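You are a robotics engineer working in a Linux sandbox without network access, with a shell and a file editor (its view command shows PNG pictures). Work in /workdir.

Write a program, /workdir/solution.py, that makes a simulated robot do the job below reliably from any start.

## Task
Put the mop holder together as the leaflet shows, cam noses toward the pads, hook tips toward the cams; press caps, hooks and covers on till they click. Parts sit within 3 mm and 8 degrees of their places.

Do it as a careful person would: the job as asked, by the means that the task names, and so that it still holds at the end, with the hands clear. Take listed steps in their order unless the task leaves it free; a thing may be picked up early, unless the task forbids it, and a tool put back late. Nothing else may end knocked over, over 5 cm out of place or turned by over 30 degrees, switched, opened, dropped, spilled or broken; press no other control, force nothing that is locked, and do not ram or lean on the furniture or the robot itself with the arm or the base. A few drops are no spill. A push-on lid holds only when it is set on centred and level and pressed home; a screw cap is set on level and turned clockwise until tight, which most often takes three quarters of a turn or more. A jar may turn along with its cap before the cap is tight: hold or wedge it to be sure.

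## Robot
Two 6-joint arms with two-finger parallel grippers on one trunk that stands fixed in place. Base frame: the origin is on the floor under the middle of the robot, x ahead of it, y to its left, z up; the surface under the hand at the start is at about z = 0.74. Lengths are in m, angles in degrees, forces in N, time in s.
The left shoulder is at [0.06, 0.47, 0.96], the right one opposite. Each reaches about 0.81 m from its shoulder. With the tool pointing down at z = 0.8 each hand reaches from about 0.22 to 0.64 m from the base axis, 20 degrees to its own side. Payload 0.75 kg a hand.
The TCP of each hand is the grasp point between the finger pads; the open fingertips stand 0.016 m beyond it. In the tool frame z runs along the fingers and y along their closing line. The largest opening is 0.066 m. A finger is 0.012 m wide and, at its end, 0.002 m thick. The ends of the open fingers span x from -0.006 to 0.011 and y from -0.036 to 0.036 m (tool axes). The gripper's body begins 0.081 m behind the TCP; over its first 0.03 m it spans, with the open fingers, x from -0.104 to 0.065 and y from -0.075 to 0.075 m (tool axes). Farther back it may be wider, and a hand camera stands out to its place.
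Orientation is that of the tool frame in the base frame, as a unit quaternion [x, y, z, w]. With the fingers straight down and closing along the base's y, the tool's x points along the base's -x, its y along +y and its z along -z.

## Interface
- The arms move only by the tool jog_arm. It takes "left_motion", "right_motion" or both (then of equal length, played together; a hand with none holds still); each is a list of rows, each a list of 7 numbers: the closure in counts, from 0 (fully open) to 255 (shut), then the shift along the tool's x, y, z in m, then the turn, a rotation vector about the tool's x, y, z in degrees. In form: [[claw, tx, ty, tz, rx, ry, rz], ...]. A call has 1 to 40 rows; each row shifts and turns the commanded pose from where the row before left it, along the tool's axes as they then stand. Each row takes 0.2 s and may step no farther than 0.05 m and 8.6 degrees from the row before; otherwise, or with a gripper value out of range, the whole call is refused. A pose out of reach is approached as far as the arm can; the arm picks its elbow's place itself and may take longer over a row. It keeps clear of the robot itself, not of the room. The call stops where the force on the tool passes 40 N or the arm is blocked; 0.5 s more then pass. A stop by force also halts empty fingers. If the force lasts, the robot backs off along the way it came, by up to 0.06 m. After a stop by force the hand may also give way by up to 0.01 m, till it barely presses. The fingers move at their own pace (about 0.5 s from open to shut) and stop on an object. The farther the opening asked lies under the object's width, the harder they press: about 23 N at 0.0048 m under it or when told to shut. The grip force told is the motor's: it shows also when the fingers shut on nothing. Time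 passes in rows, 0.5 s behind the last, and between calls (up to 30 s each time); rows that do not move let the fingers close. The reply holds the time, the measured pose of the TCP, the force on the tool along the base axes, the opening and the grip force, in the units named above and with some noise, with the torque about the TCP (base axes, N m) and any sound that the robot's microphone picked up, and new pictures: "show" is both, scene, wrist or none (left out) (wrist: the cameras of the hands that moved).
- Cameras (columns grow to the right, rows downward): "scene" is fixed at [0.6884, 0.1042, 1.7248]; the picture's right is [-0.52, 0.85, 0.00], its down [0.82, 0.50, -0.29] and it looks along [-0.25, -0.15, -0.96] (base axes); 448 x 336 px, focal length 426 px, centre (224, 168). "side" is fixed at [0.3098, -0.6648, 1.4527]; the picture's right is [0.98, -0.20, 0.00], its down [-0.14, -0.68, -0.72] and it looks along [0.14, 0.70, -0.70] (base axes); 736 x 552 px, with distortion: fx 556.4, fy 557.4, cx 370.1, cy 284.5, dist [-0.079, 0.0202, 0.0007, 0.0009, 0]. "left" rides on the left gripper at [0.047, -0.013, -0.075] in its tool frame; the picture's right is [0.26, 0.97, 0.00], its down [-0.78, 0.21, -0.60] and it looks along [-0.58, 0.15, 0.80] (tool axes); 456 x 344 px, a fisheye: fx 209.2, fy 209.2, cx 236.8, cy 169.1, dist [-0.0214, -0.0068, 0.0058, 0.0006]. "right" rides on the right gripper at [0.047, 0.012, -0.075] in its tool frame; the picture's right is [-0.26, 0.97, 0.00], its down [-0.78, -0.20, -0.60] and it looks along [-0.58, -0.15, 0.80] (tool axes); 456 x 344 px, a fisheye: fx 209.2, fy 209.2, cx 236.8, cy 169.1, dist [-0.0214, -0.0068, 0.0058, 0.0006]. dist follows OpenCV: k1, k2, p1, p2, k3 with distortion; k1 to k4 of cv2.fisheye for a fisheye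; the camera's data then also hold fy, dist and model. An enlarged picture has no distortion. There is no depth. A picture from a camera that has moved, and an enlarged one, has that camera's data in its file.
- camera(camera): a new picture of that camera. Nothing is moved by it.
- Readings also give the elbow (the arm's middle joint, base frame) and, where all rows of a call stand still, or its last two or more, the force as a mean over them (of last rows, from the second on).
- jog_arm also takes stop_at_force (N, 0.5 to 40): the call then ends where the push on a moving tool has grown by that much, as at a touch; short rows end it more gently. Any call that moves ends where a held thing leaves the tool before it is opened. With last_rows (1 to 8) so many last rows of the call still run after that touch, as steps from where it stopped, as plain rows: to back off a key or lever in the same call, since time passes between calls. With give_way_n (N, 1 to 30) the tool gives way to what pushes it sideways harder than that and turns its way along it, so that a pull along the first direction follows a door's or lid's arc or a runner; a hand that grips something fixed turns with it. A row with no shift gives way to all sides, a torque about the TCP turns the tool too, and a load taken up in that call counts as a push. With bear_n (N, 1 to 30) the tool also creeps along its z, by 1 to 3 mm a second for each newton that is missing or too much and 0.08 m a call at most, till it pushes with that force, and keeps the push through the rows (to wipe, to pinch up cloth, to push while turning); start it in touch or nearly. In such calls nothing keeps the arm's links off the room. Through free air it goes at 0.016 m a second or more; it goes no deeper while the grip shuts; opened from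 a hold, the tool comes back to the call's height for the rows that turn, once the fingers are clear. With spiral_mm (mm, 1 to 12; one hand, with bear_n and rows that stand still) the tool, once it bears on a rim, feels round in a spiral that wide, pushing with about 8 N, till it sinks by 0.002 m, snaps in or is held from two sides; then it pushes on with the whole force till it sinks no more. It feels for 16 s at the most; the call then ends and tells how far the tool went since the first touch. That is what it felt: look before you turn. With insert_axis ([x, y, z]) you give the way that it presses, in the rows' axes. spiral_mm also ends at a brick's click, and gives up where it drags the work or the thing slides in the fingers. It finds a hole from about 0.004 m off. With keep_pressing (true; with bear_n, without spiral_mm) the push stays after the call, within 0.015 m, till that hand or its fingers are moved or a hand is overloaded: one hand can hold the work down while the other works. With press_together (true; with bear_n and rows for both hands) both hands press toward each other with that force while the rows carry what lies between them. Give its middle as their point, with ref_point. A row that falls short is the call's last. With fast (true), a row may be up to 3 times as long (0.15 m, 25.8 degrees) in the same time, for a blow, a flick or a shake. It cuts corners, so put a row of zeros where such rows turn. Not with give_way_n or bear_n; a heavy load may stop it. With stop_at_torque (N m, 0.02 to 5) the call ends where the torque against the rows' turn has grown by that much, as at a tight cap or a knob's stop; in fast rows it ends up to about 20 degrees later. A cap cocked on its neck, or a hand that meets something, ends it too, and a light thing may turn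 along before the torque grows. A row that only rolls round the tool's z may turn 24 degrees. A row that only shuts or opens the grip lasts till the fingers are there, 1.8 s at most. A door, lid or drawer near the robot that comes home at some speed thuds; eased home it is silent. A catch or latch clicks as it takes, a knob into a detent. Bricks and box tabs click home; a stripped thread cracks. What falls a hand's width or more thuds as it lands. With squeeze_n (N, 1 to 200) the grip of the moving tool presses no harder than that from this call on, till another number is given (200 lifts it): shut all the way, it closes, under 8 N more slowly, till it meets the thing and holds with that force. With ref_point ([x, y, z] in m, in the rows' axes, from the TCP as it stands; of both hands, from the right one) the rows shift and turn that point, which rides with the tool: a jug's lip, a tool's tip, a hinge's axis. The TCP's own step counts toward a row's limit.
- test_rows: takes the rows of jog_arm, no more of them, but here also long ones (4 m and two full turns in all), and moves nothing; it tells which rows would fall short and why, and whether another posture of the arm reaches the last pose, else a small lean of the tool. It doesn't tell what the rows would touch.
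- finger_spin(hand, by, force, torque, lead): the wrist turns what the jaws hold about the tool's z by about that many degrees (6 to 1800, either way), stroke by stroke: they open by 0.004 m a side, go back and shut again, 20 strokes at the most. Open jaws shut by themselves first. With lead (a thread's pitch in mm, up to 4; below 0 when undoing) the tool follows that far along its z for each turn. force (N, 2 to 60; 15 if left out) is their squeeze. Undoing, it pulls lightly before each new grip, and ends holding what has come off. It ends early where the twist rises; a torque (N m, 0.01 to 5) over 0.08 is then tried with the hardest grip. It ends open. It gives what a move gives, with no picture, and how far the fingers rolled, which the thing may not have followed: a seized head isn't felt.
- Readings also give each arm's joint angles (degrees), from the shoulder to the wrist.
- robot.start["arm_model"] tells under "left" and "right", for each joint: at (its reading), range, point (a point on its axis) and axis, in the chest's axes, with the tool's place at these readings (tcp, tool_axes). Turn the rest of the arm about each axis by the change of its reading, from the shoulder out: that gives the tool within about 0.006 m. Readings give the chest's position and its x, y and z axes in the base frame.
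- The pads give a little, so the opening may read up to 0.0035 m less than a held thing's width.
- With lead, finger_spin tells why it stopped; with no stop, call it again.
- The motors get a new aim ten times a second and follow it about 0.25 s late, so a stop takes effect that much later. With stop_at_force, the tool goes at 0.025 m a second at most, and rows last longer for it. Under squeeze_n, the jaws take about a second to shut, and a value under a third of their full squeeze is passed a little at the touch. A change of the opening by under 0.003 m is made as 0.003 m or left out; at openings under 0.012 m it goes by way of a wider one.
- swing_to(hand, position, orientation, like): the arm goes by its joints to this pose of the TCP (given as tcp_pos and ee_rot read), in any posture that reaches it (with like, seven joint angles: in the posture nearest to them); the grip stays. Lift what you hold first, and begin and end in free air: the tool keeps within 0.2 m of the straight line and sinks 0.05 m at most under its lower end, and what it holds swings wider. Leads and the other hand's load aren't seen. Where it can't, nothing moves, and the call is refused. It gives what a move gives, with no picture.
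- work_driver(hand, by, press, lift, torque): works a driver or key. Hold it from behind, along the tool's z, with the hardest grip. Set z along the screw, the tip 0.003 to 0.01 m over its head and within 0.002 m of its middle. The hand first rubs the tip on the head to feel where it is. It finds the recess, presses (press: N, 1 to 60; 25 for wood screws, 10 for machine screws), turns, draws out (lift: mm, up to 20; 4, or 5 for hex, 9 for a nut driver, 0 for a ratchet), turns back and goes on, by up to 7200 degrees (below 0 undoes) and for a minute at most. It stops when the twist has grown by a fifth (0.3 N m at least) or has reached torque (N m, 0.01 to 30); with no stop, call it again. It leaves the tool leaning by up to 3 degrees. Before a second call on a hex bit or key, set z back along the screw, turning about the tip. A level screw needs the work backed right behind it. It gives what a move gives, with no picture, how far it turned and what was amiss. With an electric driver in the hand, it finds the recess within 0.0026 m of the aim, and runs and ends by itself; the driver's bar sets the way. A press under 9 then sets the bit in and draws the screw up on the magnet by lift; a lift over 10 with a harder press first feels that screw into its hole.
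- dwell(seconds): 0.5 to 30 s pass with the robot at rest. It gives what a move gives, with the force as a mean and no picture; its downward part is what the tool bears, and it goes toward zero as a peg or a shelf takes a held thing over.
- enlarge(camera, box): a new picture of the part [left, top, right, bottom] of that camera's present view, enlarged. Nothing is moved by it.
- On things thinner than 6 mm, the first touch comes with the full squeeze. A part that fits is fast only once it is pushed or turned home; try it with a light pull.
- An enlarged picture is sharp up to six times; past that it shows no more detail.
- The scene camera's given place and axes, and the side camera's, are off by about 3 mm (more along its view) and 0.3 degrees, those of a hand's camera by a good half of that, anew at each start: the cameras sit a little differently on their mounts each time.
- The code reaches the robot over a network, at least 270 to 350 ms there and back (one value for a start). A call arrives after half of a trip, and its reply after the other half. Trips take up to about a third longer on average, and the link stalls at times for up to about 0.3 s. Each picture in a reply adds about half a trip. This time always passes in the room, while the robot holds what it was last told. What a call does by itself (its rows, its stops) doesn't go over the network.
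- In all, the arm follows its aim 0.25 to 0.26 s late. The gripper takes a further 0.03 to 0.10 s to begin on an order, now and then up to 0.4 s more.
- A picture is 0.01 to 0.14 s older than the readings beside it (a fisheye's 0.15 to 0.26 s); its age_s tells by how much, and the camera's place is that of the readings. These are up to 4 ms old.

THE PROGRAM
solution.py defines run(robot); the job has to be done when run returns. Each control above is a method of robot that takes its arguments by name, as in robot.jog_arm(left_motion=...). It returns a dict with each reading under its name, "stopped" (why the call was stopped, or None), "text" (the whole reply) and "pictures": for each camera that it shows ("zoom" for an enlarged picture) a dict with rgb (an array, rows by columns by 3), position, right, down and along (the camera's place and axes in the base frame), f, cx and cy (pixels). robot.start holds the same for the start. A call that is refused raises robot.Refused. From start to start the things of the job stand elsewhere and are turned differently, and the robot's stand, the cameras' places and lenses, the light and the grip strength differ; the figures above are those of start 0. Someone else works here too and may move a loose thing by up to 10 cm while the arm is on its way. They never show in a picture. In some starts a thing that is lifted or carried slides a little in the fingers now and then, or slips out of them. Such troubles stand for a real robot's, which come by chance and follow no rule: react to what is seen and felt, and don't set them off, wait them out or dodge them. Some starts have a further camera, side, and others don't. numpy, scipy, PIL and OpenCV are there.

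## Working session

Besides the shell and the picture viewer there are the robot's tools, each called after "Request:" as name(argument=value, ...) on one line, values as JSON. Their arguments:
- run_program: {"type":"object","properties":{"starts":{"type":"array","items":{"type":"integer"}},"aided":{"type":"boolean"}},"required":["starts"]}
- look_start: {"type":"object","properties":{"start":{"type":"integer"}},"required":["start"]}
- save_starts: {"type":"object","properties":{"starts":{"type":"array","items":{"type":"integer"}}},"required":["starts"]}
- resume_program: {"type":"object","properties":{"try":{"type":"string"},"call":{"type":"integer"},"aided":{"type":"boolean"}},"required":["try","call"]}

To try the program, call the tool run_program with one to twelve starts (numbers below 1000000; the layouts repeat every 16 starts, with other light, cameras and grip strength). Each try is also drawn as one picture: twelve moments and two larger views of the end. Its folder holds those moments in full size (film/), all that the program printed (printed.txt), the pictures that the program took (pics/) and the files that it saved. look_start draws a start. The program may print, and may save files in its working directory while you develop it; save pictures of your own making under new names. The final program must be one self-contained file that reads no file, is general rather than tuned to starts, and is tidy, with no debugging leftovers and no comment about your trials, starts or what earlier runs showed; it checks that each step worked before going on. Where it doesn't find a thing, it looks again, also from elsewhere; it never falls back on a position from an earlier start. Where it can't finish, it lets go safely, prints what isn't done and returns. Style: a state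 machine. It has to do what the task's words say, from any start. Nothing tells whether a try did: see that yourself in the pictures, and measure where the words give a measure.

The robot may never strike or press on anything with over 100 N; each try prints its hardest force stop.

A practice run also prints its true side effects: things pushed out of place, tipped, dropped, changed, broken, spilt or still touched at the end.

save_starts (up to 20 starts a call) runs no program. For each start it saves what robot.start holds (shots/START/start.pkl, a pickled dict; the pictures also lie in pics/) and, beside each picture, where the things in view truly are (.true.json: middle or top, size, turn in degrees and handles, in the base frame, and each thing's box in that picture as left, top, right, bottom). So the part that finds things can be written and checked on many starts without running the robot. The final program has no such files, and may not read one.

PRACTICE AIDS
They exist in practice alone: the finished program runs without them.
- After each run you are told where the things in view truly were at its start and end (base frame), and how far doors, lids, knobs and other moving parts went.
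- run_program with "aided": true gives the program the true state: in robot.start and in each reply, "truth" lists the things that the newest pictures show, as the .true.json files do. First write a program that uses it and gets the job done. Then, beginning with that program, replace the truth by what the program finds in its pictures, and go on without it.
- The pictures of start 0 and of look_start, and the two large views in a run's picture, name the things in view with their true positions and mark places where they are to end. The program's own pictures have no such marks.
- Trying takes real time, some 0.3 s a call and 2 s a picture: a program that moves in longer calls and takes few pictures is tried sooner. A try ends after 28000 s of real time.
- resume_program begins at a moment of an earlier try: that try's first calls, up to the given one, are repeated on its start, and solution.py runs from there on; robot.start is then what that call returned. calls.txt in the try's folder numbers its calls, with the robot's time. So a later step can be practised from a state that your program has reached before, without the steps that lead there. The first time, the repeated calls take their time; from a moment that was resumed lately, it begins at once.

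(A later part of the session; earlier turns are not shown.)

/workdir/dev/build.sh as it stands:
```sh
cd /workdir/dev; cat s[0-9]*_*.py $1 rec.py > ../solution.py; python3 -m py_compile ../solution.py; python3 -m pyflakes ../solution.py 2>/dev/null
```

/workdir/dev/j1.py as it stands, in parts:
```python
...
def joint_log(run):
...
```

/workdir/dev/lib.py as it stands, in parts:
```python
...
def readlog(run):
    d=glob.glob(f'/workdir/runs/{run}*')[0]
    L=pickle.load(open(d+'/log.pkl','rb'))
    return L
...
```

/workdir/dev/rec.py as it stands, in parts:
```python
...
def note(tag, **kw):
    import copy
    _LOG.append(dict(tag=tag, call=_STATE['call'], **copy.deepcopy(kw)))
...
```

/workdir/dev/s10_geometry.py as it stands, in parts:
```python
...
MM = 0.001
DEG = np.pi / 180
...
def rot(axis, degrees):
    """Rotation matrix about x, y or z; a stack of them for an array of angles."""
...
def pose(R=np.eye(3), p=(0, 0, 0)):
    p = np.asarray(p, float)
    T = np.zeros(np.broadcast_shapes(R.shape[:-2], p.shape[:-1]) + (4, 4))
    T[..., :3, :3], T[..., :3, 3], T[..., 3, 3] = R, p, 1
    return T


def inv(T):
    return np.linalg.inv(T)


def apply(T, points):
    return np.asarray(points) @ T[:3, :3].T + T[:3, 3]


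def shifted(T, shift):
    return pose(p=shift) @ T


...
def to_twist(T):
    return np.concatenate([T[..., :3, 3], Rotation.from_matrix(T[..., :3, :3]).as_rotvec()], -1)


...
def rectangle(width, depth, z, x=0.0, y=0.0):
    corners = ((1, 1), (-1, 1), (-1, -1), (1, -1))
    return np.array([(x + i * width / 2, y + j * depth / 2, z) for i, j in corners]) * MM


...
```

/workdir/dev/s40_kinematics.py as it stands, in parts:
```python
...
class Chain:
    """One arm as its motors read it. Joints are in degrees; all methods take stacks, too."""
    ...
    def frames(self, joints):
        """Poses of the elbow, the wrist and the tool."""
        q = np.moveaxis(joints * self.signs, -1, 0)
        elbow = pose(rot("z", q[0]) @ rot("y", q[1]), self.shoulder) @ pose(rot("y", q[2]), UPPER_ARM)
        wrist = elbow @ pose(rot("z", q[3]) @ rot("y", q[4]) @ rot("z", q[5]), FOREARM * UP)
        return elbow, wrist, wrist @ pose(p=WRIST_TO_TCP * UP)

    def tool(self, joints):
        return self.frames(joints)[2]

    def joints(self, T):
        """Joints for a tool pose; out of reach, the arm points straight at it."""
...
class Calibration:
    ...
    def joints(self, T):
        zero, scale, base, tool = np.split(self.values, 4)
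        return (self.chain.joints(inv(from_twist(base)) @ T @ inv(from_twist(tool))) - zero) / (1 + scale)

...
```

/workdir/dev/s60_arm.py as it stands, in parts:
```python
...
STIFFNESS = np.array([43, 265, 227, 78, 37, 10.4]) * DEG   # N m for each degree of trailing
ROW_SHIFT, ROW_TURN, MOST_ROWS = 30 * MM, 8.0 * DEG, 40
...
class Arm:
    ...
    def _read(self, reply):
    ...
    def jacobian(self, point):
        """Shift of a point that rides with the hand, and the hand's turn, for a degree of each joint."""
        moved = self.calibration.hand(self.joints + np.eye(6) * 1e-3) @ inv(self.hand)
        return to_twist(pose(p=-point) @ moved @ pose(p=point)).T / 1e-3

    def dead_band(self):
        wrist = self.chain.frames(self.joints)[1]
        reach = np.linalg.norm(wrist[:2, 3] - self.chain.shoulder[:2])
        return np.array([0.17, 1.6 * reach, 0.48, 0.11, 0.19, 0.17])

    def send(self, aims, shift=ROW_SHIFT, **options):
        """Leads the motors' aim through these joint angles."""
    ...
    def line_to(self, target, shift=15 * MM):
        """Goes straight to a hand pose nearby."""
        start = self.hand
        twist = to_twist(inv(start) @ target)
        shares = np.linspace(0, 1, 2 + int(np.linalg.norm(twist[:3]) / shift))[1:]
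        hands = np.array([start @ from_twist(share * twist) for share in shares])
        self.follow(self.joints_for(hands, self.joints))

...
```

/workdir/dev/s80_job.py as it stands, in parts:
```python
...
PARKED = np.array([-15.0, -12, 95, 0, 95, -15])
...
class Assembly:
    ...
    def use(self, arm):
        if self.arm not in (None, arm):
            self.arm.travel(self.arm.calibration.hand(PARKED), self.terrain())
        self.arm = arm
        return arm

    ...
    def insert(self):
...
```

```bash
cd /workdir/dev && cat lib.py j1.py e8.py; ls ../runs; ls ../runs/008*
```

```text
import glob,json,pickle,time,os,sys
for f in sorted(glob.glob('/workdir/dev/s[0-9]*_*.py')): exec(compile(open(f).read(),f,'exec'))
from util import load,save,montage
np.set_printoptions(precision=2,suppress=True,linewidth=200)
U=np.array([1000]*3+[1/DEG]*3)
NAMES={'grip cam':CAM,'grip pad':PAD,'cam cap':CAP,'tool hook':HOOK,'screw cover':COVER}
def truth(s):
    T={}
    for c in ['scene','side','left','right']:
        for x in json.load(open(f'/workdir/shots/{s}/pics/000_{c}.true.json'))['things']:
            if x['name'] in NAMES: T[(x['name'],tuple(x['centre']))]=x
    h=max([k[1] for k in T if k[0]=='tool hook'],key=lambda c:c[1])
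    rail=pose(rot('z',-90),(h[0]+0.095,h[1]+0.18,0.749));out=[]
    for x in T.values():
        k=NAMES[x['name']];R=rot('z',x['yaw'])
        if x['tilt']>60: R=R@rot('y',90)
        out.append((k,pose(R,x['centre']-R@k.shape.centre),x))
    return rail,out
def overlay(view,bodies,others=(),k=2):
    im=cv2.resize(np.clip(view.rgb,0,255).astype(np.uint8),None,fx=k,fy=k,interpolation=cv2.INTER_CUBIC)
    for i,(s,T) in enumerate(bodies):
        e=visible_edges(view,s,T,list(others)+[b for j,b in enumerate(bodies) if j!=i],2.5)
        for p in e.pixels: cv2.circle(im,tuple(((p*k+(k-1)/2)*16).round().astype(int)),10,(255,0,255) if s is RAIL else (0,255,255),-1,cv2.LINE_AA,4)
    return im
def readlog(run):
    d=glob.glob(f'/workdir/runs/{run}*')[0]
    L=pickle.load(open(d+'/log.pkl','rb'))
    return L
def pic(p):
    p=dict(p);p['rgb']=cv2.imdecode(p['rgb'],1);return p
def pics(L): return [(e['call'],c,pic(p)) for e in L if 'r' in e for c,p in e['r']['pictures'].items()]
def mkview(rgb,T,focal,middle):
    v=View(dict(rgb=rgb,right=T[:3,0],down=T[:3,1],along=T[:3,2],position=T[:3,3],f=focal[0],cx=middle[0]+.5,cy=middle[1]+.5));return v
def crop(view,bodies,point,half=45,size=270,others=()):
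    k=max(1,int(round(size/2/half)));im=overlay(view,bodies,others,k);u=view.project(np.asarray(point))*k
    return cv2.resize(cv2.getRectSubPix(im,(2*half*k,2*half*k),(float(u[0]),float(u[1]))),(size,size),interpolation=cv2.INTER_AREA)
from lib import *
def joint_log(run):
    L=readlog(run);out={}
    class R: start=dict(L[0]['r'],pictures={c:pic(p) for c,p in L[0]['r']['pictures'].items()})
    for side in('left','right'):
        arm=Arm(R,side);T=arm.chain.tool(arm.joints);rows=[];qc=arm.joints.copy()
        for e in L:
            if e['tag']=='call' and side+'_motion' in e['kw']:
                path=[qc]
                for r in e['kw'][side+'_motion']:
                    T=T@from_twist(np.array(r[1:])*np.repeat([1,DEG],3));path.append(arm.chain.joints(T))
                q0=arm.joints;arm._read(e['r'])
                if e['r']['stopped']: T=arm.chain.tool(arm.joints);path.append(arm.joints)
                qc=path[-1];J=arm.jacobian(arm.hand[:3,3])/DEG
                W=np.r_[e['r'][side+'_contact_force'],e['r'][side+'_torque']]
                rows.append(dict(call=e['call'],path=np.array(path),q0=q0,q=arm.joints,qc=qc,tau=J.T@W,W=W,J=J,n=len(path)-1,raw=np.delete(e['r'][side+'_joint angles'],2)))
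        out[side]=rows
    return out
if __name__=='__main__':
    D=joint_log('007');pickle.dump(D,open('/tmp/j.pkl','wb'))
    for r in D['right']:
        if 116<=r['call']<=132 or 733<=r['call']<=745:
            print(r['call'],r['n'],'dc',(r['qc']-r['path'][0])[:5],'dq',(r['q']-r['q0'])[:5],'e',(r['q']-r['qc'])[:5],'t/k',(r['tau']/STIFFNESS)[:5])

def run(robot):
    arm=Arm(robot,'right')
    q=np.array([35,50,50,5,70,-60.])
    arm.follow(q[None]-[0,5,0,0,0,0]);arm.follow(q[None])
    def rec(tag,r): arm._read(r);note('q',what=tag,q=arm.joints,p=r['right_tcp_pos'],t=r['clock'])
    Z=[0,0,0,0,0,0,0]
    for i in range(30): rec('zero1',robot.jog_arm(right_motion=[Z]))
    for i in range(8): rec('dwell',robot.dwell(seconds=1))
    for i in range(15): rec('zero6',robot.jog_arm(right_motion=[Z]*6))
    for i in range(15): rec('stop',robot.jog_arm(right_motion=[Z],stop_at_force=30))
    for i in range(25): rec('down',robot.jog_arm(right_motion=[[0,0,0,0.001,0,0,0]]))
    for i in range(12): rec('zero1b',robot.jog_arm(right_motion=[Z]))
002_start0
003_start0
004_start0
005_start1
006_start16
006_start17
006_start18
006_start19
006_start20
006_start24
006_start25
006_start26
006_start27
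006_start28
007_start32
008_start32
calls.txt
film
film.png
log.pkl
pics
printed.txt
solution.py
```

```bash
cd /workdir/dev && cat > j6.py <<'EOF'
from j1 import *
D=joint_log('008')['right']
ch=Chain('right',np.array([0.06,-0.47,0.96]))
for r in D:
    if 68<=r['call']<=98:
        e=to_twist(ch.tool(r['q'])@inv(ch.tool(r['qc'])));dp=ch.tool(r['q'])[:3,3]-ch.tool(r['qc'])[:3,3]
        print(r['call'],'dc',(r['qc']-r['path'][0]),'dq',(r['q']-r['q0']),'dp',dp*1000,'rot',e[3:]/DEG)
EOF
python3 j6.py | cut -c1-175
```

```text
68 dc [0. 0. 0. 0. 0. 0.] dq [ 0.   -0.    0.01  0.    0.01  0.  ] dp [1.14 1.94 4.87] rot [ 0.73 -0.11 -0.27]
69 dc [0. 0. 0. 0. 0. 0.] dq [-0.01 -0.    0.01 -0.    0.01  0.  ] dp [1.16 1.86 4.87] rot [ 0.73 -0.1  -0.28]
70 dc [0. 0. 0. 0. 0. 0.] dq [0. 0. 0. 0. 0. 0.] dp [1.16 1.86 4.87] rot [ 0.73 -0.1  -0.28]
71 dc [ 0.01  0.1  -0.01  0.   -0.1  -0.  ] dq [ 0.02  0.31 -0.04  0.01  0.05  0.  ] dp [0.45 1.59 2.79] rot [ 0.55  0.17 -0.26]
72 dc [ 0.01  0.11 -0.01  0.   -0.1  -0.  ] dq [ 0.   -0.    0.03 -0.   -0.17  0.  ] dp [0.73 1.69 3.75] rot [ 0.63  0.05 -0.27]
73 dc [ 0.01  0.11 -0.01  0.   -0.1  -0.  ] dq [-0.01 -0.02  0.01 -0.   -0.09  0.  ] dp [0.96 1.56 4.91] rot [ 0.68 -0.03 -0.29]
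74 dc [ 0.01  0.11 -0.01  0.   -0.09 -0.  ] dq [ 0.01  0.16 -0.02  0.01 -0.1   0.  ] dp [0.89 1.6  4.44] rot [ 0.66  0.   -0.28]
75 dc [ 0.01  0.11 -0.01  0.   -0.09 -0.  ] dq [-0.   -0.03  0.31 -0.   -0.28  0.  ] dp [0.54 1.18 4.09] rot [ 0.65  0.   -0.31]
76 dc [ 0.01  0.11 -0.01  0.   -0.09 -0.  ] dq [-0.01  0.07 -0.03 -0.   -0.06  0.  ] dp [0.69 1.02 4.57] rot [ 0.66 -0.01 -0.33]
77 dc [ 0.01  0.11 -0.01  0.   -0.09 -0.  ] dq [ 0.01  0.09 -0.01  0.   -0.1   0.  ] dp [0.7  1.05 4.74] rot [ 0.67 -0.03 -0.33]
78 dc [ 0.01  0.11 -0.02  0.   -0.09 -0.  ] dq [-0.    0.07  0.   -0.   -0.08  0.  ] dp [0.74 0.93 4.99] rot [ 0.67 -0.04 -0.34]
79 dc [ 0.01  0.11 -0.02  0.   -0.09  0.  ] dq [ 0.02  0.12  0.03  0.01 -0.18  0.  ] dp [0.71 1.09 4.67] rot [ 0.69 -0.06 -0.33]
80 dc [ 0.01  0.11 -0.02  0.   -0.09  0.  ] dq [-0.    0.   -0.01 -0.   -0.01  0.  ] dp [0.69 0.92 5.66] rot [ 0.69 -0.07 -0.34]
81 dc [ 0.01  0.11 -0.02  0.   -0.09  0.  ] dq [-0.01  0.1   0.16 -0.   -0.24  0.  ] dp [0.59 0.59 4.77] rot [ 0.67 -0.05 -0.37]
82 dc [ 0.01  0.11 -0.02  0.   -0.09  0.  ] dq [-0.01  0.05  0.21 -0.   -0.07  0.  ] dp [-0.13 -0.1   4.09] rot [ 0.56  0.1  -0.38]
83 dc [ 0.01  0.11 -0.02  0.   -0.09  0.  ] dq [ 0.03  0.    0.   -0.02 -0.1   0.  ] dp [-0.07  0.09  5.07] rot [ 0.6   0.01 -0.36]
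84 dc [ 0.01  0.11 -0.02  0.   -0.09  0.  ] dq [ 0.02  0.21 -0.03  0.01 -0.04  0.  ] dp [-0.44  0.05  4.09] rot [ 0.52  0.13 -0.34]
85 dc [ 0.01  0.11 -0.02  0.   -0.09  0.  ] dq [-0.02  0.04  0.05 -0.01 -0.08  0.  ] dp [-0.4  -0.35  4.4 ] rot [ 0.51  0.14 -0.37]
86 dc [ 0.01  0.11 -0.02  0.   -0.09  0.  ] dq [ 0.02  0.37 -0.    0.01  0.01  0.  ] dp [-1.26 -0.81  1.54] rot [ 0.29  0.45 -0.35]
87 dc [ 0.01  0.11 -0.02  0.   -0.09  0.  ] dq [ 0.    0.01  0.02  0.   -0.19  0.  ] dp [-0.92 -0.65  2.43] rot [ 0.38  0.31 -0.36]
88 dc [ 0.01  0.11 -0.03  0.   -0.09  0.  ] dq [ 0.05  0.28 -0.22 -0.19  0.04 -0.1 ] dp [-0.74 -0.75  1.72] rot [ 0.17  0.27 -0.18]
89 dc [ 0.01  0.11 -0.03  0.   -0.09  0.  ] dq [ 0.09  0.12 -0.02 -0.    0.02  0.  ] dp [-1.59 -0.36  1.51] rot [ 0.09  0.37 -0.09]
90 dc [ 0.01  0.11 -0.03  0.   -0.09  0.  ] dq [ 0.    0.25 -0.18  0.    0.    0.  ] dp [-1.48 -0.32  0.94] rot [ 0.05  0.43 -0.08]
91 dc [ 0.01  0.11 -0.03  0.   -0.09  0.  ] dq [ 0.01  0.   -0.01  0.   -0.01  0.  ] dp [-1.59 -0.4   1.92] rot [ 0.06  0.43 -0.08]
92 dc [ 0.01  0.11 -0.03  0.   -0.09  0.  ] dq [-0.    0.21 -0.11  0.    0.03  0.  ] dp [-1.71 -0.6   1.3 ] rot [-0.02  0.53 -0.08]
93 dc [ 0.01  0.12 -0.03  0.   -0.09  0.  ] dq [ 0.03  0.17 -0.09  0.01 -0.03  0.  ] dp [-1.87 -0.44  1.07] rot [-0.04  0.57 -0.06]
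94 dc [ 0.01  0.12 -0.03  0.   -0.08  0.  ] dq [ 0.    0.    0.02  0.   -0.08  0.  ] dp [-1.83 -0.47  1.95] rot [-0.01  0.52 -0.06]
95 dc [ 0.01  0.12 -0.03  0.   -0.08  0.  ] dq [-0.03  0.12 -0.   -0.01 -0.06  0.  ] dp [-1.74 -0.93  1.73] rot [-0.04  0.56 -0.09]
96 dc [0. 0. 0. 0. 0. 0.] dq [0. 0. 0. 0. 0. 0.] dp [-1.74 -0.93  1.73] rot [-0.04  0.56 -0.09]
97 dc [0. 0. 0. 0. 0. 0.] dq [0. 0. 0. 0. 0. 0.] dp [-1.74 -0.93  1.73] rot [-0.04  0.56 -0.09]
98 dc [0. 0. 0. 0. 0. 0.] dq [0. 0. 0. 0. 0. 0.] dp [-1.74 -0.93  1.73] rot [-0.04  0.56 -0.09]
```

```bash
cd /workdir/dev && cat > j6.py <<'EOF'
from j1 import *
D=joint_log('008')['right']
ch=Chain('right',np.array([0.06,-0.47,0.96]))
for r in D:
    if 64<=r['call']<=100:
        a=r['q']-r['tau']/STIFFNESS
        print(r['call'],'t/k',(-r['tau']/STIFFNESS)[:5],'aim-qc',(a-r['qc'])[:5],'q-qc',(r['q']-r['qc'])[:5], r['W'][:3])
L=readlog('008')
print([e['r']['text'] for e in L if e['call']==75 and e['tag']=='call'][0])
EOF
python3 j6.py | cut -c1-175
```

```text
64 t/k [-0.01  0.23  0.17 -0.04 -0.03] aim-qc [-0.09  0.05 -0.37  0.49  0.15] q-qc [-0.08 -0.18 -0.53  0.52  0.18] [0.8 0.6 2.1]
65 t/k [-0.12  0.47  0.32 -0.09  0.11] aim-qc [-0.2   0.29 -0.21  0.43  0.29] q-qc [-0.08 -0.18 -0.53  0.52  0.18] [0.6 0.6 3.9]
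66 t/k [0.43 0.43 0.3  0.01 0.13] aim-qc [ 0.35  0.25 -0.23  0.53  0.31] q-qc [-0.08 -0.18 -0.53  0.52  0.18] [1.2 0.2 3.6]
67 t/k [0.48 0.49 0.36 0.01 0.28] aim-qc [ 0.4   0.32 -0.17  0.53  0.45] q-qc [-0.08 -0.17 -0.53  0.52  0.17] [1.5 0.4 4. ]
68 t/k [-0.12  0.6   0.47 -0.08  0.61] aim-qc [-0.19  0.43 -0.05  0.44  0.79] q-qc [-0.08 -0.17 -0.53  0.52  0.18] [1.7 1.4 4.6]
69 t/k [ 0.2   0.39  0.32 -0.03  0.39] aim-qc [ 0.12  0.22 -0.2   0.49  0.57] q-qc [-0.08 -0.18 -0.52  0.52  0.19] [1.7 0.9 3.1]
70 t/k [ 0.06  0.32  0.27 -0.04  0.34] aim-qc [-0.03  0.15 -0.25  0.48  0.52] q-qc [-0.08 -0.18 -0.52  0.52  0.19] [1.5 1.1 2.6]
71 t/k [ 0.1   0.19 -0.06  0.01 -1.16] aim-qc [ 0.04  0.23 -0.61  0.54 -0.82] q-qc [-0.07  0.03 -0.55  0.53  0.33] [-2.5 -2.   2.4]
72 t/k [0.3  0.38 0.32 0.01 0.41] aim-qc [ 0.23  0.3  -0.2   0.54  0.68] q-qc [-0.07 -0.08 -0.52  0.52  0.26] [1.9 1.  3. ]
73 t/k [-0.26  0.37  0.26 -0.1   0.11] aim-qc [-0.36  0.17 -0.23  0.42  0.38] q-qc [-0.1  -0.2  -0.5   0.52  0.27] [0.6 0.9 3.1]
74 t/k [ 0.27  0.27  0.12  0.01 -0.38] aim-qc [ 0.18  0.12 -0.38  0.53 -0.11] q-qc [-0.09 -0.15 -0.5   0.52  0.27] [-0.2 -0.6  2.6]
75 t/k [ 0.29  0.22  0.13  0.03 -0.15] aim-qc [ 0.19 -0.07 -0.05  0.55 -0.06] q-qc [-0.1  -0.28 -0.18  0.52  0.08] [ 0.5 -0.1  2. ]
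76 t/k [-0.27  0.28  0.17 -0.07 -0.14] aim-qc [-0.39 -0.04 -0.03  0.44 -0.02] q-qc [-0.12 -0.32 -0.2   0.52  0.12] [0.1 0.5 2.5]
77 t/k [-1.    0.24  0.08 -0.17 -0.53] aim-qc [-1.12 -0.11 -0.11  0.35 -0.42] q-qc [-0.12 -0.34 -0.19  0.52  0.11] [-1.4  0.5  2.4]
78 t/k [-0.65  0.23  0.1  -0.12 -0.41] aim-qc [-0.78 -0.15 -0.07  0.39 -0.28] q-qc [-0.13 -0.38 -0.17  0.51  0.12] [-0.8  0.4  2.3]
79 t/k [ 0.1   0.35  0.21  0.02 -0.13] aim-qc [-0.01 -0.01  0.09  0.53 -0.1 ] q-qc [-0.11 -0.37 -0.12  0.52  0.04] [0.3 0.  3.1]
80 t/k [ 0.04  0.3   0.22 -0.01  0.06] aim-qc [-0.08 -0.17  0.11  0.51  0.18] q-qc [-0.13 -0.47 -0.11  0.52  0.12] [1.  0.6 2.6]
81 t/k [-0.15  0.34  0.34 -0.07  0.67] aim-qc [-0.29 -0.14  0.41  0.44  0.64] q-qc [-0.14 -0.48  0.07  0.51 -0.03] [2.3 2.  2.5]
82 t/k [ 0.3   0.16 -0.13  0.09 -1.47] aim-qc [ 0.15 -0.38  0.17  0.6  -1.47] q-qc [-0.16 -0.54  0.3   0.51 -0.  ] [-3.2 -2.9  2.4]
83 t/k [ 0.53  0.19 -0.05  0.07 -1.12] aim-qc [ 0.4  -0.46  0.27  0.56 -1.13] q-qc [-0.14 -0.65  0.32  0.48 -0.02] [-2.  -2.3  2.4]
84 t/k [ 0.68  0.12 -0.12  0.12 -1.32] aim-qc [ 0.56 -0.43  0.18  0.61 -1.28] q-qc [-0.12 -0.55  0.31  0.49  0.04] [-2.3 -2.8  2. ]
85 t/k [ 0.39  0.2  -0.09  0.08 -1.38] aim-qc [ 0.24 -0.42  0.29  0.56 -1.33] q-qc [-0.15 -0.62  0.37  0.48  0.05] [-2.8 -2.7  2.7]
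86 t/k [-0.48 -0.29 -0.85 -0.   -4.15] aim-qc [-0.62 -0.65 -0.46  0.48 -4.  ] q-qc [-0.14 -0.36  0.39  0.48  0.15] [-11.   -7.5   0.6]
87 t/k [ 0.3   0.04 -0.38  0.07 -2.47] aim-qc [ 0.15 -0.42  0.06  0.55 -2.42] q-qc [-0.15 -0.46  0.44  0.48  0.05] [-6.1 -5.   2.1]
88 t/k [-0.33 -0.3  -0.88 -0.05 -4.08] aim-qc [-0.44 -0.6  -0.64  0.24 -3.9 ] q-qc [-0.11 -0.3   0.24  0.3   0.18] [-11.7  -8.2   0.3]
89 t/k [ 0.05 -0.19 -0.71  0.02 -3.59] aim-qc [ 0.02 -0.48 -0.46  0.31 -3.3 ] q-qc [-0.03 -0.29  0.25  0.29  0.29] [-9.5 -7.2  1. ]
90 t/k [-0.07 -0.37 -0.94  0.01 -4.38] aim-qc [-0.11 -0.53 -0.84  0.3  -4.  ] q-qc [-0.04 -0.16  0.1   0.29  0.38] [-11.4  -8.4   0.2]
91 t/k [-0.16 -0.35 -0.91  0.04 -4.3 ] aim-qc [-0.19 -0.62 -0.79  0.33 -3.84] q-qc [-0.04 -0.27  0.12  0.29  0.46] [-11.3  -8.3   0.3]
92 t/k [-0.69 -0.28 -0.9  -0.09 -4.52] aim-qc [-0.73 -0.45 -0.86  0.2  -3.95] q-qc [-0.05 -0.17  0.04  0.29  0.57] [-11.9  -7.9   1.1]
93 t/k [-0.39 -0.29 -0.87 -0.01 -4.38] aim-qc [-0.42 -0.41 -0.89  0.28 -3.75] q-qc [-0.03 -0.12 -0.02  0.3   0.63] [-10.9  -7.6   1. ]
94 t/k [ 0.76 -0.29 -0.78  0.13 -3.84] aim-qc [ 0.73 -0.52 -0.75  0.43 -3.21] q-qc [-0.03 -0.23  0.03  0.29  0.63] [-8.7 -7.7  0.6]
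95 t/k [-0.36 -0.24 -0.79 -0.05 -4.08] aim-qc [-0.43 -0.47 -0.73  0.24 -3.43] q-qc [-0.07 -0.23  0.06  0.28  0.65] [-10.2  -7.1   1.2]
96 t/k [-0.2  -0.22 -0.77  0.01 -4.  ] aim-qc [-0.27 -0.45 -0.71  0.29 -3.35] q-qc [-0.07 -0.23  0.06  0.28  0.65] [-9.9 -7.2  1.3]
97 t/k [-0.42 -0.29 -0.82 -0.03 -4.08] aim-qc [-0.49 -0.52 -0.76  0.25 -3.43] q-qc [-0.07 -0.23  0.06  0.28  0.65] [-10.1  -6.9   0.8]
98 t/k [-0.18 -0.24 -0.8   0.02 -4.12] aim-qc [-0.25 -0.47 -0.74  0.31 -3.47] q-qc [-0.07 -0.23  0.06  0.28  0.65] [-10.1  -7.4   1.2]
99 t/k [-0.75 -0.14 -0.73 -0.12 -4.08] aim-qc [-0.82 -0.37 -0.67  0.16 -3.42] q-qc [-0.07 -0.23  0.06  0.28  0.65] [-10.4  -6.6   2. ]
100 t/k [-0.22 -0.14 -0.76  0.01 -4.24] aim-qc [-0.29 -0.37 -0.7   0.29 -3.59] q-qc [-0.07 -0.23  0.06  0.28  0.65] [-10.5  -7.7   2.1]
clock: 105.3
left_tcp_pos: [0.306, 0.1773, 1.0794]
left_ee_rot: [0.002, 1.0, 0.006, -0.005]
left_contact_force: [0.9, -0.2, 0.2]
left_torque: [-0.05, 0.09, -0.02]
left_finger_gap: 0.0661
left_finger_force: 0.0
left_joint angles: [50.0, 5.2, 0.0, 79.8, 0.0, 95.8, 49.8]
left_elbow: [0.1161, 0.4039, 1.253]
right_tcp_pos: [0.5384, -0.1105, 0.853]
right_ee_rot: [0.728, -0.679, -0.023, -0.097]
right_contact_force: [0.5, -0.1, 2.0]
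right_torque: [-0.14, 0.19, 0.01]
right_finger_gap: 0.0661
right_finger_force: 0.2
right_joint angles: [35.3, 50.1, 0.0, 51.1, 5.1, 68.5, -60.1]
right_elbow: [0.279, -0.3149, 1.1071]
right joints allow a turn about the tool's z of: [230.0, -110.0]
chest position: [0.0001, -0.0, 0.9598]
chest axes: [[1.0, 0.0, 0.0], [0.0, 1.0, 0.0], [0.0, 0.0, 1.0]]
```

```bash
cd /workdir/dev && cat > e9.py <<'EOF'

def run(robot):
    arm=Arm(robot,'right')
    q=np.array([35,36,60,5,78,-60.])
    def rec(tag,r): arm._read(r);note('q',what=tag,q=arm.joints,p=r['right_tcp_pos'],t=r['clock'],f=r['right_contact_force'],m=r['right_torque'],e=r['right_ee_rot'])
    modes=[('plain1',0.001,1,{}),('plain.2',0.0002,1,{}),('plain.05',0.00005,1,{}),('plain3',0.003,1,{}),('multi',0.0002,5,{}),('stop',0.001,1,dict(stop_at_force=39)),('give',0.001,1,dict(give_way_n=30)),('fast',0.001,1,dict(fast=True)),('torq',0.001,1,dict(stop_at_torque=5))]
    for tag,d,n,kw in modes:
        arm.send([q-[0,5,0,0,0,0]]);arm.send([q])
        k=0
        try:
            for i in range(20): rec(tag,robot.jog_arm(right_motion=[[0,0,0,d,0,0,0]]*n,**kw));k+=1
        except robot.Refused as e: print(tag,e)
        robot.jog_arm(right_motion=[[0,0,0,-d*n*k/2,0,0,0]]*2)
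    arm.send([q-[0,5,0,0,0,0]]);arm.send([q])
    T=arm.chain.tool(q)
    for i in range(20):
        T=T@pose(p=(0,0,0.001))
        try: rec('swing',robot.swing_to(hand='right',position=T[:3,3].tolist(),orientation=Rotation.from_matrix(T[:3,:3]).as_quat().tolist(),like=np.insert(arm.chain.joints(T),2,0).tolist()))
        except robot.Refused as e: print('swing',e);break
EOF
sh build.sh e9.py
```

```text
(no output)
```

Request:
run_program(starts=[32], aided=true)

```text
start 32: the program ran to its end; ended at 273 s after 229 calls; force stops 0; side effects: none; picture: runs/009_start32/film.png
truly, at the start (base frame, m): grip cam middle [0.485, 0.183, 0.761], turned -45.0 degrees; grip pad middle [0.59, -0.184, 0.763], turned -173.0 degrees; grip cam middle [0.401, 0.224, 0.761], turned -130.0 degrees; grip pad middle [0.596, -0.283, 0.763], turned 92.0 degrees; grip cam middle [0.467, 0.245, 0.761], turned 149.0 degrees; grip pad middle [0.407, -0.172, 0.763], turned 36.0 degrees; cam cap middle [0.557, 0.243, 0.756], turned -50.0 degrees; cam cap middle [0.62, 0.232, 0.756], turned -45.0 degrees; cam cap middle [0.587, 0.059, 0.756], turned -146.0 degrees; tool hook middle [0.42, -0.235, 0.782], turned -90.0 degrees; tool hook middle [0.42, -0.295, 0.782], turned -90.0 degrees; tool hook middle [0.42, -0.355, 0.782], turned -90.0 degrees; screw cover middle [0.379, 0.32, 0.756], turned 97.0 degrees; screw cover middle [0.369, -0.245, 0.756], turned 12.0 degrees; mop holder work board middle [0.485, -0.055, 0.751], turned -90.0 degrees; holder rail middle [0.515, -0.055, 0.769], turned -90.0 degrees
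truly, at the end (base frame, m): grip cam middle [0.485, 0.183, 0.761], turned -45.0 degrees; grip pad middle [0.59, -0.184, 0.763], turned -173.0 degrees; grip cam middle [0.401, 0.224, 0.761], turned -130.0 degrees; grip pad middle [0.596, -0.283, 0.763], turned 92.0 degrees; grip cam middle [0.467, 0.245, 0.761], turned 149.0 degrees; grip pad middle [0.407, -0.172, 0.763], turned 36.0 degrees; cam cap middle [0.557, 0.243, 0.756], turned -50.0 degrees; cam cap middle [0.62, 0.232, 0.756], turned -45.0 degrees; cam cap middle [0.587, 0.059, 0.756], turned -146.0 degrees; tool hook middle [0.42, -0.235, 0.782], turned -90.0 degrees; tool hook middle [0.42, -0.295, 0.782], turned -90.0 degrees; tool hook middle [0.42, -0.355, 0.782], turned -90.0 degrees; screw cover middle [0.379, 0.32, 0.756], turned 97.0 degrees; screw cover middle [0.369, -0.245, 0.756], turned 12.0 degrees; holder rail middle [0.515, -0.055, 0.769], turned -90.0 degrees; mop holder work board middle [0.485, -0.055, 0.751], turned -90.0 degrees
```

```bash
cd /workdir/dev && cat > j7.py <<'EOF'
from lib import *
import matplotlib;matplotlib.use('Agg');import matplotlib.pyplot as plt
L=readlog('009');ch=Chain('right',np.array([0.06,-0.47,0.96]));q0=np.array([35,36,60,5,78,-60.]);T0=ch.tool(q0)
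D=dict(plain1=1,multi=1,stop=1,give=1,fast=1,torq=1,swing=1,plain3=3);D['plain.2']=.2;D['plain.05']=.05
fig,ax=plt.subplots(3,10,figsize=(17,6),sharey='row')
for k,tag in enumerate(D):
    E=[e for e in L if e['tag']=='q' and e['what']==tag]
    if not E: continue
    Tc=np.array([T0@pose(p=(0,0,D[tag]*MM*(i+1))) for i in range(len(E))]);qc=ch.joints(Tc);q=np.array([e['q'] for e in E])
    ax[0,k].plot(q-qc);ax[0,k].set_title(tag)
    ax[1,k].plot((np.array([e['p'] for e in E])-Tc[:,:3,3])@rot('z',35)*1000)
    ax[2,k].plot(np.array([e['f'] for e in E])@rot('z',35))
ax[0,0].legend('123456',fontsize=6)
for a in ax.ravel(): a.grid()
plt.tight_layout();plt.savefig('/tmp/a.png',dpi=80)
EOF
python3 j7.py; cat ../runs/009*/printed.txt | head
```

```text
Traceback (most recent call last):
  File "/workdir/dev/j7.py", line 2, in <module>
    import matplotlib;matplotlib.use('Agg');import matplotlib.pyplot as plt
    ^^^^^^^^^^^^^^^^^
ModuleNotFoundError: No module named 'matplotlib'
```

```bash
cd /workdir/dev && cat >> util.py <<'EOF'
def plot(Y,lim,title='',w=130,h=130,grid=1):
    import cv2,numpy as np
    im=np.full((h,w,3),255,np.uint8);Y=np.asarray(Y,float).reshape(len(Y),-1)
    C=[(220,0,0),(0,150,0),(0,0,255),(230,150,0),(200,0,200),(0,180,180)]
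    fy=lambda y:(h-1)*(lim[1]-y)/(lim[1]-lim[0])
    for g in np.arange(np.ceil(lim[0]/grid),lim[1]/grid)*grid: cv2.line(im,(0,int(fy(g))),(w,int(fy(g))),(120,)*3 if abs(g)<1e-9 else (220,)*3)
    for j in range(Y.shape[1]): cv2.polylines(im,[np.int32(np.column_stack([np.linspace(2,w-3,len(Y)),fy(Y[:,j])])*16)],False,C[j%6],1,cv2.LINE_AA,4)
    cv2.putText(im,title,(2,11),0,0.4,(0,0,0));cv2.rectangle(im,(0,0),(w-1,h-1),(0,0,0));return im
EOF
cat > j7.py <<'EOF'
from lib import *
from util import plot
L=readlog('009');ch=Chain('right',np.array([0.06,-0.47,0.96]));q0=np.array([35,36,60,5,78,-60.]);T0=ch.tool(q0)
D=dict(plain1=1,multi=1,stop=1,give=1,fast=1,torq=1,swing=1,plain3=3);D['plain.2']=.2;D['plain.05']=.05
cols=[]
for k,tag in enumerate(D):
    E=[e for e in L if e['tag']=='q' and e['what']==tag]
    if not E: continue
    Tc=np.array([T0@pose(p=(0,0,D[tag]*MM*(i+1))) for i in range(len(E))]);qc=ch.joints(Tc);q=np.array([e['q'] for e in E])
    dp=(np.array([e['p'] for e in E])-Tc[:,:3,3])@rot('z',35)*1000
    cols.append(np.vstack([plot(q-qc,(-1.3,1.3),tag,grid=.5),plot(dp-dp.mean(0),(-3,3),'r t z'),plot(np.array([e['f'] for e in E])@rot('z',35),(-15,15),'F',grid=5)]))
cv2.imwrite('/tmp/a.png',np.hstack(cols)[...,::-1])
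EOF
python3 j7.py; cat ../runs/009*/printed.txt | head
```

```text
(no output)
```

View /tmp/a.png

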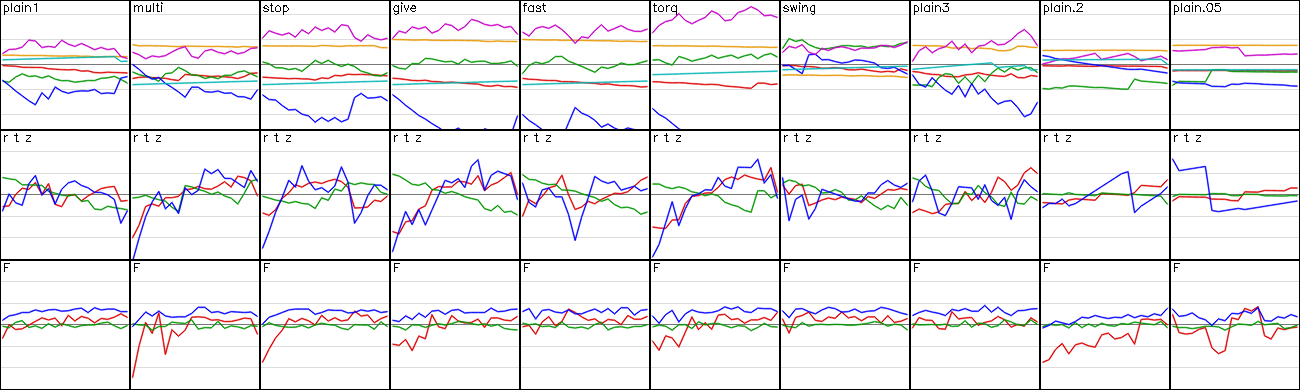

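```bash
cd /workdir/dev && cat > e10.py <<'EOF'

def run(robot):
    arm=Arm(robot,'right');Arm(robot,'left').line_to(Arm(robot,'left').chain.tool(PARKED),ROW_SHIFT)
    Q=[[35,36,60,5,78,-60.],[40,56,42,-8,62,20],[25,22,88,10,72,100],[48,58,36,0,50,-10]]
    for n,q in enumerate(np.array(Q)):
      for variant in 'ABCD'*2:
        T=arm.chain.tool(q);T[2,3]=0.845
        arm.line_to(shifted(T,(0.02*np.random.randn(),0.02*np.random.randn(),0.07)),ROW_SHIFT);arm.line_to(shifted(T,(0,0,0.05)),ROW_SHIFT)
        arm.line_to(shifted(T,(0,0,0.024)))
        tip=np.array([0,0,0.025]);goal=apply(T,tip)
        extra=np.zeros(6)
        if variant=='D': extra=-arm.play*arm.dead_band()*[1,0,1,0,0,0]
        for i in range(12):
            p=apply(arm.hand,tip);e=goal-p;J=arm.jacobian(p)
            down=np.array([0,0,-0.002,0,0,0]);side=np.r_[0.8*e[:2],0,0,0,0]
            if variant=='A': d=np.linalg.solve(J,down+side)
            elif variant=='B':
                d=np.linalg.solve(J,down);d[3:5]+=np.linalg.solve(J[:2,3:5],side[:2])
            else:
                d=np.zeros(6);d[[1,3,4]]=np.linalg.solve(J[:3][:,[1,3,4]],(down+side)[:3])
            q0=arm.joints
            arm.send([arm.aim+d+extra]);extra=0*extra
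            note('q',what=variant,n=n,i=i,q=arm.joints,dq=arm.joints-q0,d=d,e=apply(arm.hand,tip)-goal)
EOF
sh build.sh e10.py
cat > j8.py <<'EOF'
from lib import *
from util import plot
L=readlog(sys.argv[1]);rows=[]
for v in sorted({e['what'] for e in L if e['tag']=='q'}):
    E=[e for e in L if e['tag']=='q' and e['what']==v];X=np.array([e['e']@rot('z',e['q'][0]) for e in E]).reshape(-1,12,3)*1000
    X[:,:,2]-=np.linspace(22,0,12)
    print(v,'rms r,t',np.sqrt((X[:,4:,:2]**2).mean((0,1))),'p(<.5)',(np.linalg.norm(X[:,4:,:2],axis=2)<.5).mean().round(2),'p(<.8)',(np.linalg.norm(X[:,4:,:2],axis=2)<.8).mean().round(2),'dz sd',np.diff(X[:,4:,2]).std().round(2))
    rows.append(np.hstack([plot(x,(-3,3),v,w=110,h=110) for x in X]))
cv2.imwrite('/tmp/a.png',np.vstack(rows)[...,::-1])
EOF
```

```text
(no output)
```

Request:
run_program(starts=[32], aided=true)

```text
start 32: the program ran to its end; ended at 577 s after 481 calls; force stops 0; side effects: none; picture: runs/010_start32/film.png
truly, at the start (base frame, m): grip cam middle [0.485, 0.183, 0.761], turned -45.0 degrees; grip pad middle [0.59, -0.184, 0.763], turned -173.0 degrees; grip cam middle [0.401, 0.224, 0.761], turned -130.0 degrees; grip pad middle [0.596, -0.283, 0.763], turned 92.0 degrees; grip cam middle [0.467, 0.245, 0.761], turned 149.0 degrees; grip pad middle [0.407, -0.172, 0.763], turned 36.0 degrees; cam cap middle [0.557, 0.243, 0.756], turned -50.0 degrees; cam cap middle [0.62, 0.232, 0.756], turned -45.0 degrees; cam cap middle [0.587, 0.059, 0.756], turned -146.0 degrees; tool hook middle [0.42, -0.235, 0.782], turned -90.0 degrees; tool hook middle [0.42, -0.295, 0.782], turned -90.0 degrees; tool hook middle [0.42, -0.355, 0.782], turned -90.0 degrees; screw cover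 middle [0.379, 0.32, 0.756], turned 97.0 degrees; screw cover middle [0.369, -0.245, 0.756], turned 12.0 degrees; mop holder work board middle [0.485, -0.055, 0.751], turned -90.0 degrees; holder rail middle [0.515, -0.055, 0.769], turned -90.0 degrees
truly, at the end (base frame, m): grip cam middle [0.485, 0.183, 0.761], turned -45.0 degrees; grip pad middle [0.59, -0.184, 0.763], turned -173.0 degrees; grip cam middle [0.401, 0.224, 0.761], turned -130.0 degrees; grip pad middle [0.596, -0.283, 0.763], turned 92.0 degrees; grip cam middle [0.467, 0.245, 0.761], turned 149.0 degrees; grip pad middle [0.407, -0.172, 0.763], turned 36.0 degrees; cam cap middle [0.557, 0.243, 0.756], turned -50.0 degrees; cam cap middle [0.62, 0.232, 0.756], turned -45.0 degrees; cam cap middle [0.587, 0.059, 0.756], turned -146.0 degrees; tool hook middle [0.42, -0.235, 0.782], turned -90.0 degrees; tool hook middle [0.42, -0.295, 0.782], turned -90.0 degrees; tool hook middle [0.42, -0.355, 0.782], turned -90.0 degrees; screw cover middle [0.379, 0.32, 0.756], turned 97.0 degrees; screw cover middle [0.369, -0.245, 0.756], turned 12.0 degrees; holder rail middle [0.515, -0.055, 0.769], turned -90.0 degrees; mop holder work board middle [0.485, -0.055, 0.751], turned -90.0 degrees
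```

```bash
cd /workdir/dev && python3 j8.py 010; cat ../runs/010*/printed.txt | head
```

```text
A rms r,t [0.9  0.56] p(<.5) 0.22 p(<.8) 0.52 dz sd 1.36
B rms r,t [0.92 0.46] p(<.5) 0.22 p(<.8) 0.59 dz sd 1.5
C rms r,t [0.97 0.57] p(<.5) 0.19 p(<.8) 0.44 dz sd 1.42
D rms r,t [0.98 0.51] p(<.5) 0.25 p(<.8) 0.5 dz sd 1.44
```

View /tmp/a.png

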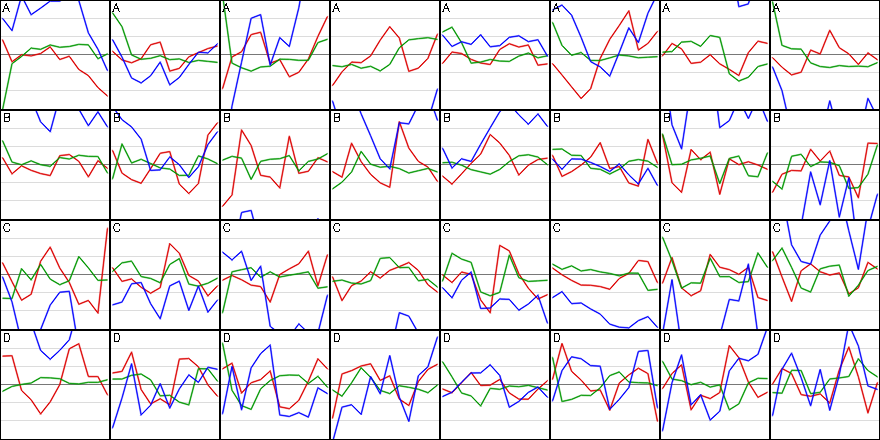

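```bash
cd /workdir/dev && cat > j9.py <<'EOF'
from lib import *
L=readlog('010');calls={e['call']:e for e in L if e['tag']=='call'}
ch=Chain('right',np.array([0.06,-0.47,0.96]))
E=[e for e in L if e['tag']=='q']
for k in (2,3,16):
  for e in E[k*12:k*12+12]:
    r=calls[e['call']]['r']
    print(e['what'],'d',e['d'],'dq',e['dq'],'F',np.array(r['right_contact_force'])@rot('z',e['q'][0]),r['clock'])
  print()
EOF
python3 j9.py
```

```text
C d [ 0.    0.22  0.    0.31 -0.09  0.  ] dq [-0.22  0.07  0.31  0.63 -0.58  0.  ] F [2.03 0.3  3.3 ] 47.1
C d [0.   0.22 0.   0.28 0.03 0.  ] dq [ 0.    0.21  0.27  0.   -0.23  0.  ] F [-0.33 -1.35  3.2 ] 48.1
C d [ 0.    0.23  0.    0.3  -0.19  0.  ] dq [-0.02  0.5  -0.08  0.49  0.11 -0.1 ] F [-6.77 -0.3   0.6 ] 49.3
C d [ 0.    0.22  0.   -0.06 -0.41  0.  ] dq [-0.02  0.15  0.02 -0.11 -0.2   0.  ] F [-5.27 -0.25  1.7 ] 50.4
C d [ 0.    0.23  0.    0.08 -0.34  0.  ] dq [ 0.02  0.21  0.01  0.21 -0.6  -0.2 ] F [ 0.1  -0.56  2.8 ] 51.6
C d [ 0.    0.2   0.   -0.13  0.03  0.  ] dq [-0.01  0.04  0.06 -0.2  -0.31  0.  ] F [-1.25 -0.23  1.8 ] 52.7
C d [0.   0.2  0.   0.04 0.2  0.  ] dq [ 0.    0.02  0.2  -0.1  -0.01  0.1 ] F [1.81 0.69 3.4 ] 53.8
C d [ 0.    0.22  0.    0.12 -0.04  0.  ] dq [ 0.02  0.16  0.08  0.01 -0.    0.  ] F [ 1.92 -1.09  3.3 ] 54.9
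C d [ 0.    0.22  0.    0.08 -0.21  0.  ] dq [-0.04  0.54  0.05  0.48 -0.07 -0.2 ] F [-8.95  0.59 -0.3 ] 56.0
C d [ 0.    0.22  0.   -0.2  -0.47  0.  ] dq [ 0.01  0.11 -0.01 -0.2  -0.11  0.3 ] F [-4.96  0.39  2.3 ] 57.0
C d [ 0.    0.22  0.   -0.07 -0.43  0.  ] dq [ 0.    0.42  0.01 -0.2  -0.1   0.  ] F [-9.98  0.33  0.9 ] 58.2
C d [ 0.    0.23  0.    0.1  -0.58  0.  ] dq [ 0.02  0.19 -0.14  0.01 -1.13 -0.2 ] F [ 0.88 -0.49  2.8 ] 59.3

D d [0.   0.22 0.   0.26 0.04 0.  ] dq [ 0.02  0.16 -0.01  0.21 -0.29  0.  ] F [-1.99 -0.93  2.4 ] 64.7
D d [0.   0.2  0.   0.07 0.23 0.  ] dq [ 0.03  0.13  0.18  0.01 -0.32  0.  ] F [-4.09 -0.45  1.7 ] 65.8
D d [0.   0.2  0.   0.01 0.23 0.  ] dq [ 0.02  0.02  0.33 -0.03  0.02  0.  ] F [-0.72  0.01  2.2 ] 66.9
D d [ 0.    0.22  0.    0.   -0.18  0.  ] dq [ 0.01  0.33 -0.01  0.   -0.03  0.  ] F [-5.19  0.08  2.3 ] 68.0
D d [ 0.    0.22  0.   -0.01 -0.29  0.  ] dq [ 0.03  0.38 -0.01  0.01  0.    0.  ] F [-8.01  0.22  1.7 ] 69.1
D d [ 0.    0.22  0.   -0.07 -0.45  0.  ] dq [-0.    0.42 -0.29 -0.    0.    0.  ] F [-10.07   0.07   0.3 ] 70.2
D d [ 0.    0.22  0.   -0.07 -0.32  0.  ] dq [-0.    0.28 -0.21 -0.   -0.1   0.  ] F [-7.9   0.39  1.6 ] 71.2
D d [ 0.    0.21  0.   -0.07 -0.12  0.  ] dq [-0.02  0.17 -0.01 -0.   -0.59  0.  ] F [-3.92 -0.2   2.  ] 72.3
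D d [ 0.    0.2   0.   -0.03  0.29  0.  ] dq [-0.    0.01  0.01 -0.   -0.09  0.  ] F [-4.2  -0.61  1.3 ] 73.4
D d [ 0.    0.19  0.   -0.03  0.35  0.  ] dq [ 0.    0.31 -0.01  0.    0.29  0.1 ] F [-5.6  -1.22  0.7 ] 74.5
D d [ 0.    0.21  0.   -0.03 -0.03  0.  ] dq [0. 0. 0. 0. 0. 0.] F [ 0.51 -2.06  2.2 ] 75.6
D d [ 0.    0.21  0.   -0.03 -0.03  0.  ] dq [ 0.02 -0.02  0.44  0.01 -0.36  0.  ] F [ 1.3  -0.06  3.1 ] 76.7

A d [-0.13  0.14  0.2   0.02 -0.31 -0.19] dq [-0.03  0.06  0.22  0.09 -0.17 -0.2 ] F [1.7  0.09 2.9 ] 296.8
A d [-0.13  0.24  0.03  0.02 -0.24 -0.18] dq [ 0.04  0.34 -0.01  0.02 -0.33 -0.1 ] F [0.66 0.24 3.1 ] 297.9
A d [-0.16  0.16  0.17  0.02 -0.29 -0.22] dq [-0.1   0.17  0.09  0.   -0.2  -0.3 ] F [1.96 0.41 2.5 ] 299.0
A d [-0.07  0.17  0.15  0.03 -0.3  -0.13] dq [-0.16  0.08  0.33  0.07 -0.47 -0.2 ] F [0.71 0.11 3.1 ] 300.1
A d [ 0.05  0.22  0.07  0.03 -0.29 -0.02] dq [ 0.01  0.12  0.11  0.   -0.2  -0.1 ] F [ 1.53 -0.27  4.  ] 301.2
A d [ 0.04  0.24  0.02  0.03 -0.27 -0.02] dq [ 0.02  0.31  0.05  0.01 -0.24  0.  ] F [-0.13 -0.27  3.  ] 302.3
A d [ 0.03  0.26 -0.    0.03 -0.25 -0.03] dq [-0.04  0.27 -0.03  0.09 -0.31  0.  ] F [-1.45 -0.76  2.8 ] 303.4
A d [ 0.03  0.15  0.19  0.03 -0.33 -0.04] dq [ 0.01  0.16  0.06 -0.   -0.28  0.  ] F [1.29 0.17 3.9 ] 304.5
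A d [ 0.04  0.11  0.25  0.04 -0.36 -0.04] dq [ 0.05  0.13  0.2   0.02 -0.37  0.  ] F [1.52 0.18 2.9 ] 305.6
A d [ 0.01  0.13  0.21  0.04 -0.34 -0.07] dq [-0.01  0.25  0.09  0.1  -0.32  0.  ] F [1.38 0.13 2.9 ] 306.7
A d [-0.01  0.12  0.23  0.04 -0.35 -0.09] dq [-0.01  0.01  0.41 -0.01 -0.4  -0.1 ] F [2.53 0.7  4.  ] 307.8
A d [ 0.02  0.27 -0.02  0.03 -0.25 -0.04] dq [ 0.02  0.39 -0.03  0.01 -0.21 -0.1 ] F [-1.28 -0.62  3.7 ] 308.9
```

```bash
cd /workdir/dev && cat > j10.py <<'EOF'
from j1 import *
from util import plot
ch=Chain('right',np.array([0.06,-0.47,0.96]));ims=[]
for run,a,b in (('008',60,100),('009',0,207),('010',0,130)):
    D=joint_log(run)['right'][a:b];N=[];E=[];TT=[]
    for r in D:
        w=ch.frames(r['q'])[1][:3,3];J=(ch.frames(r['q']+np.eye(6)*1e-3)[1][:,:3,3]-w).T/1e-3
        t=-(J.T@r['W'][:3])/DEG/STIFFNESS
        n=(r['q']+t-r['qc']);N.append(n[1:3]);E.append(J[:,1:3]@n[1:3]@rot('z',r['q'][0])*1000);TT.append(t[1:3])
    ims+=[plot(N,(-2,2),run+' aim error j2 j3',w=1100,h=110,grid=.5),plot(TT,(-1.2,1.2),run+' tau/k j2 j3',w=1100,h=70,grid=.5),plot(np.array(E)[:,::2],(-6,6),'wrist r,z',w=1100,h=110)]
cv2.imwrite('/tmp/a.png',np.vstack(ims)[...,::-1])
EOF
python3 j10.py
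```

```text
(no output)
```

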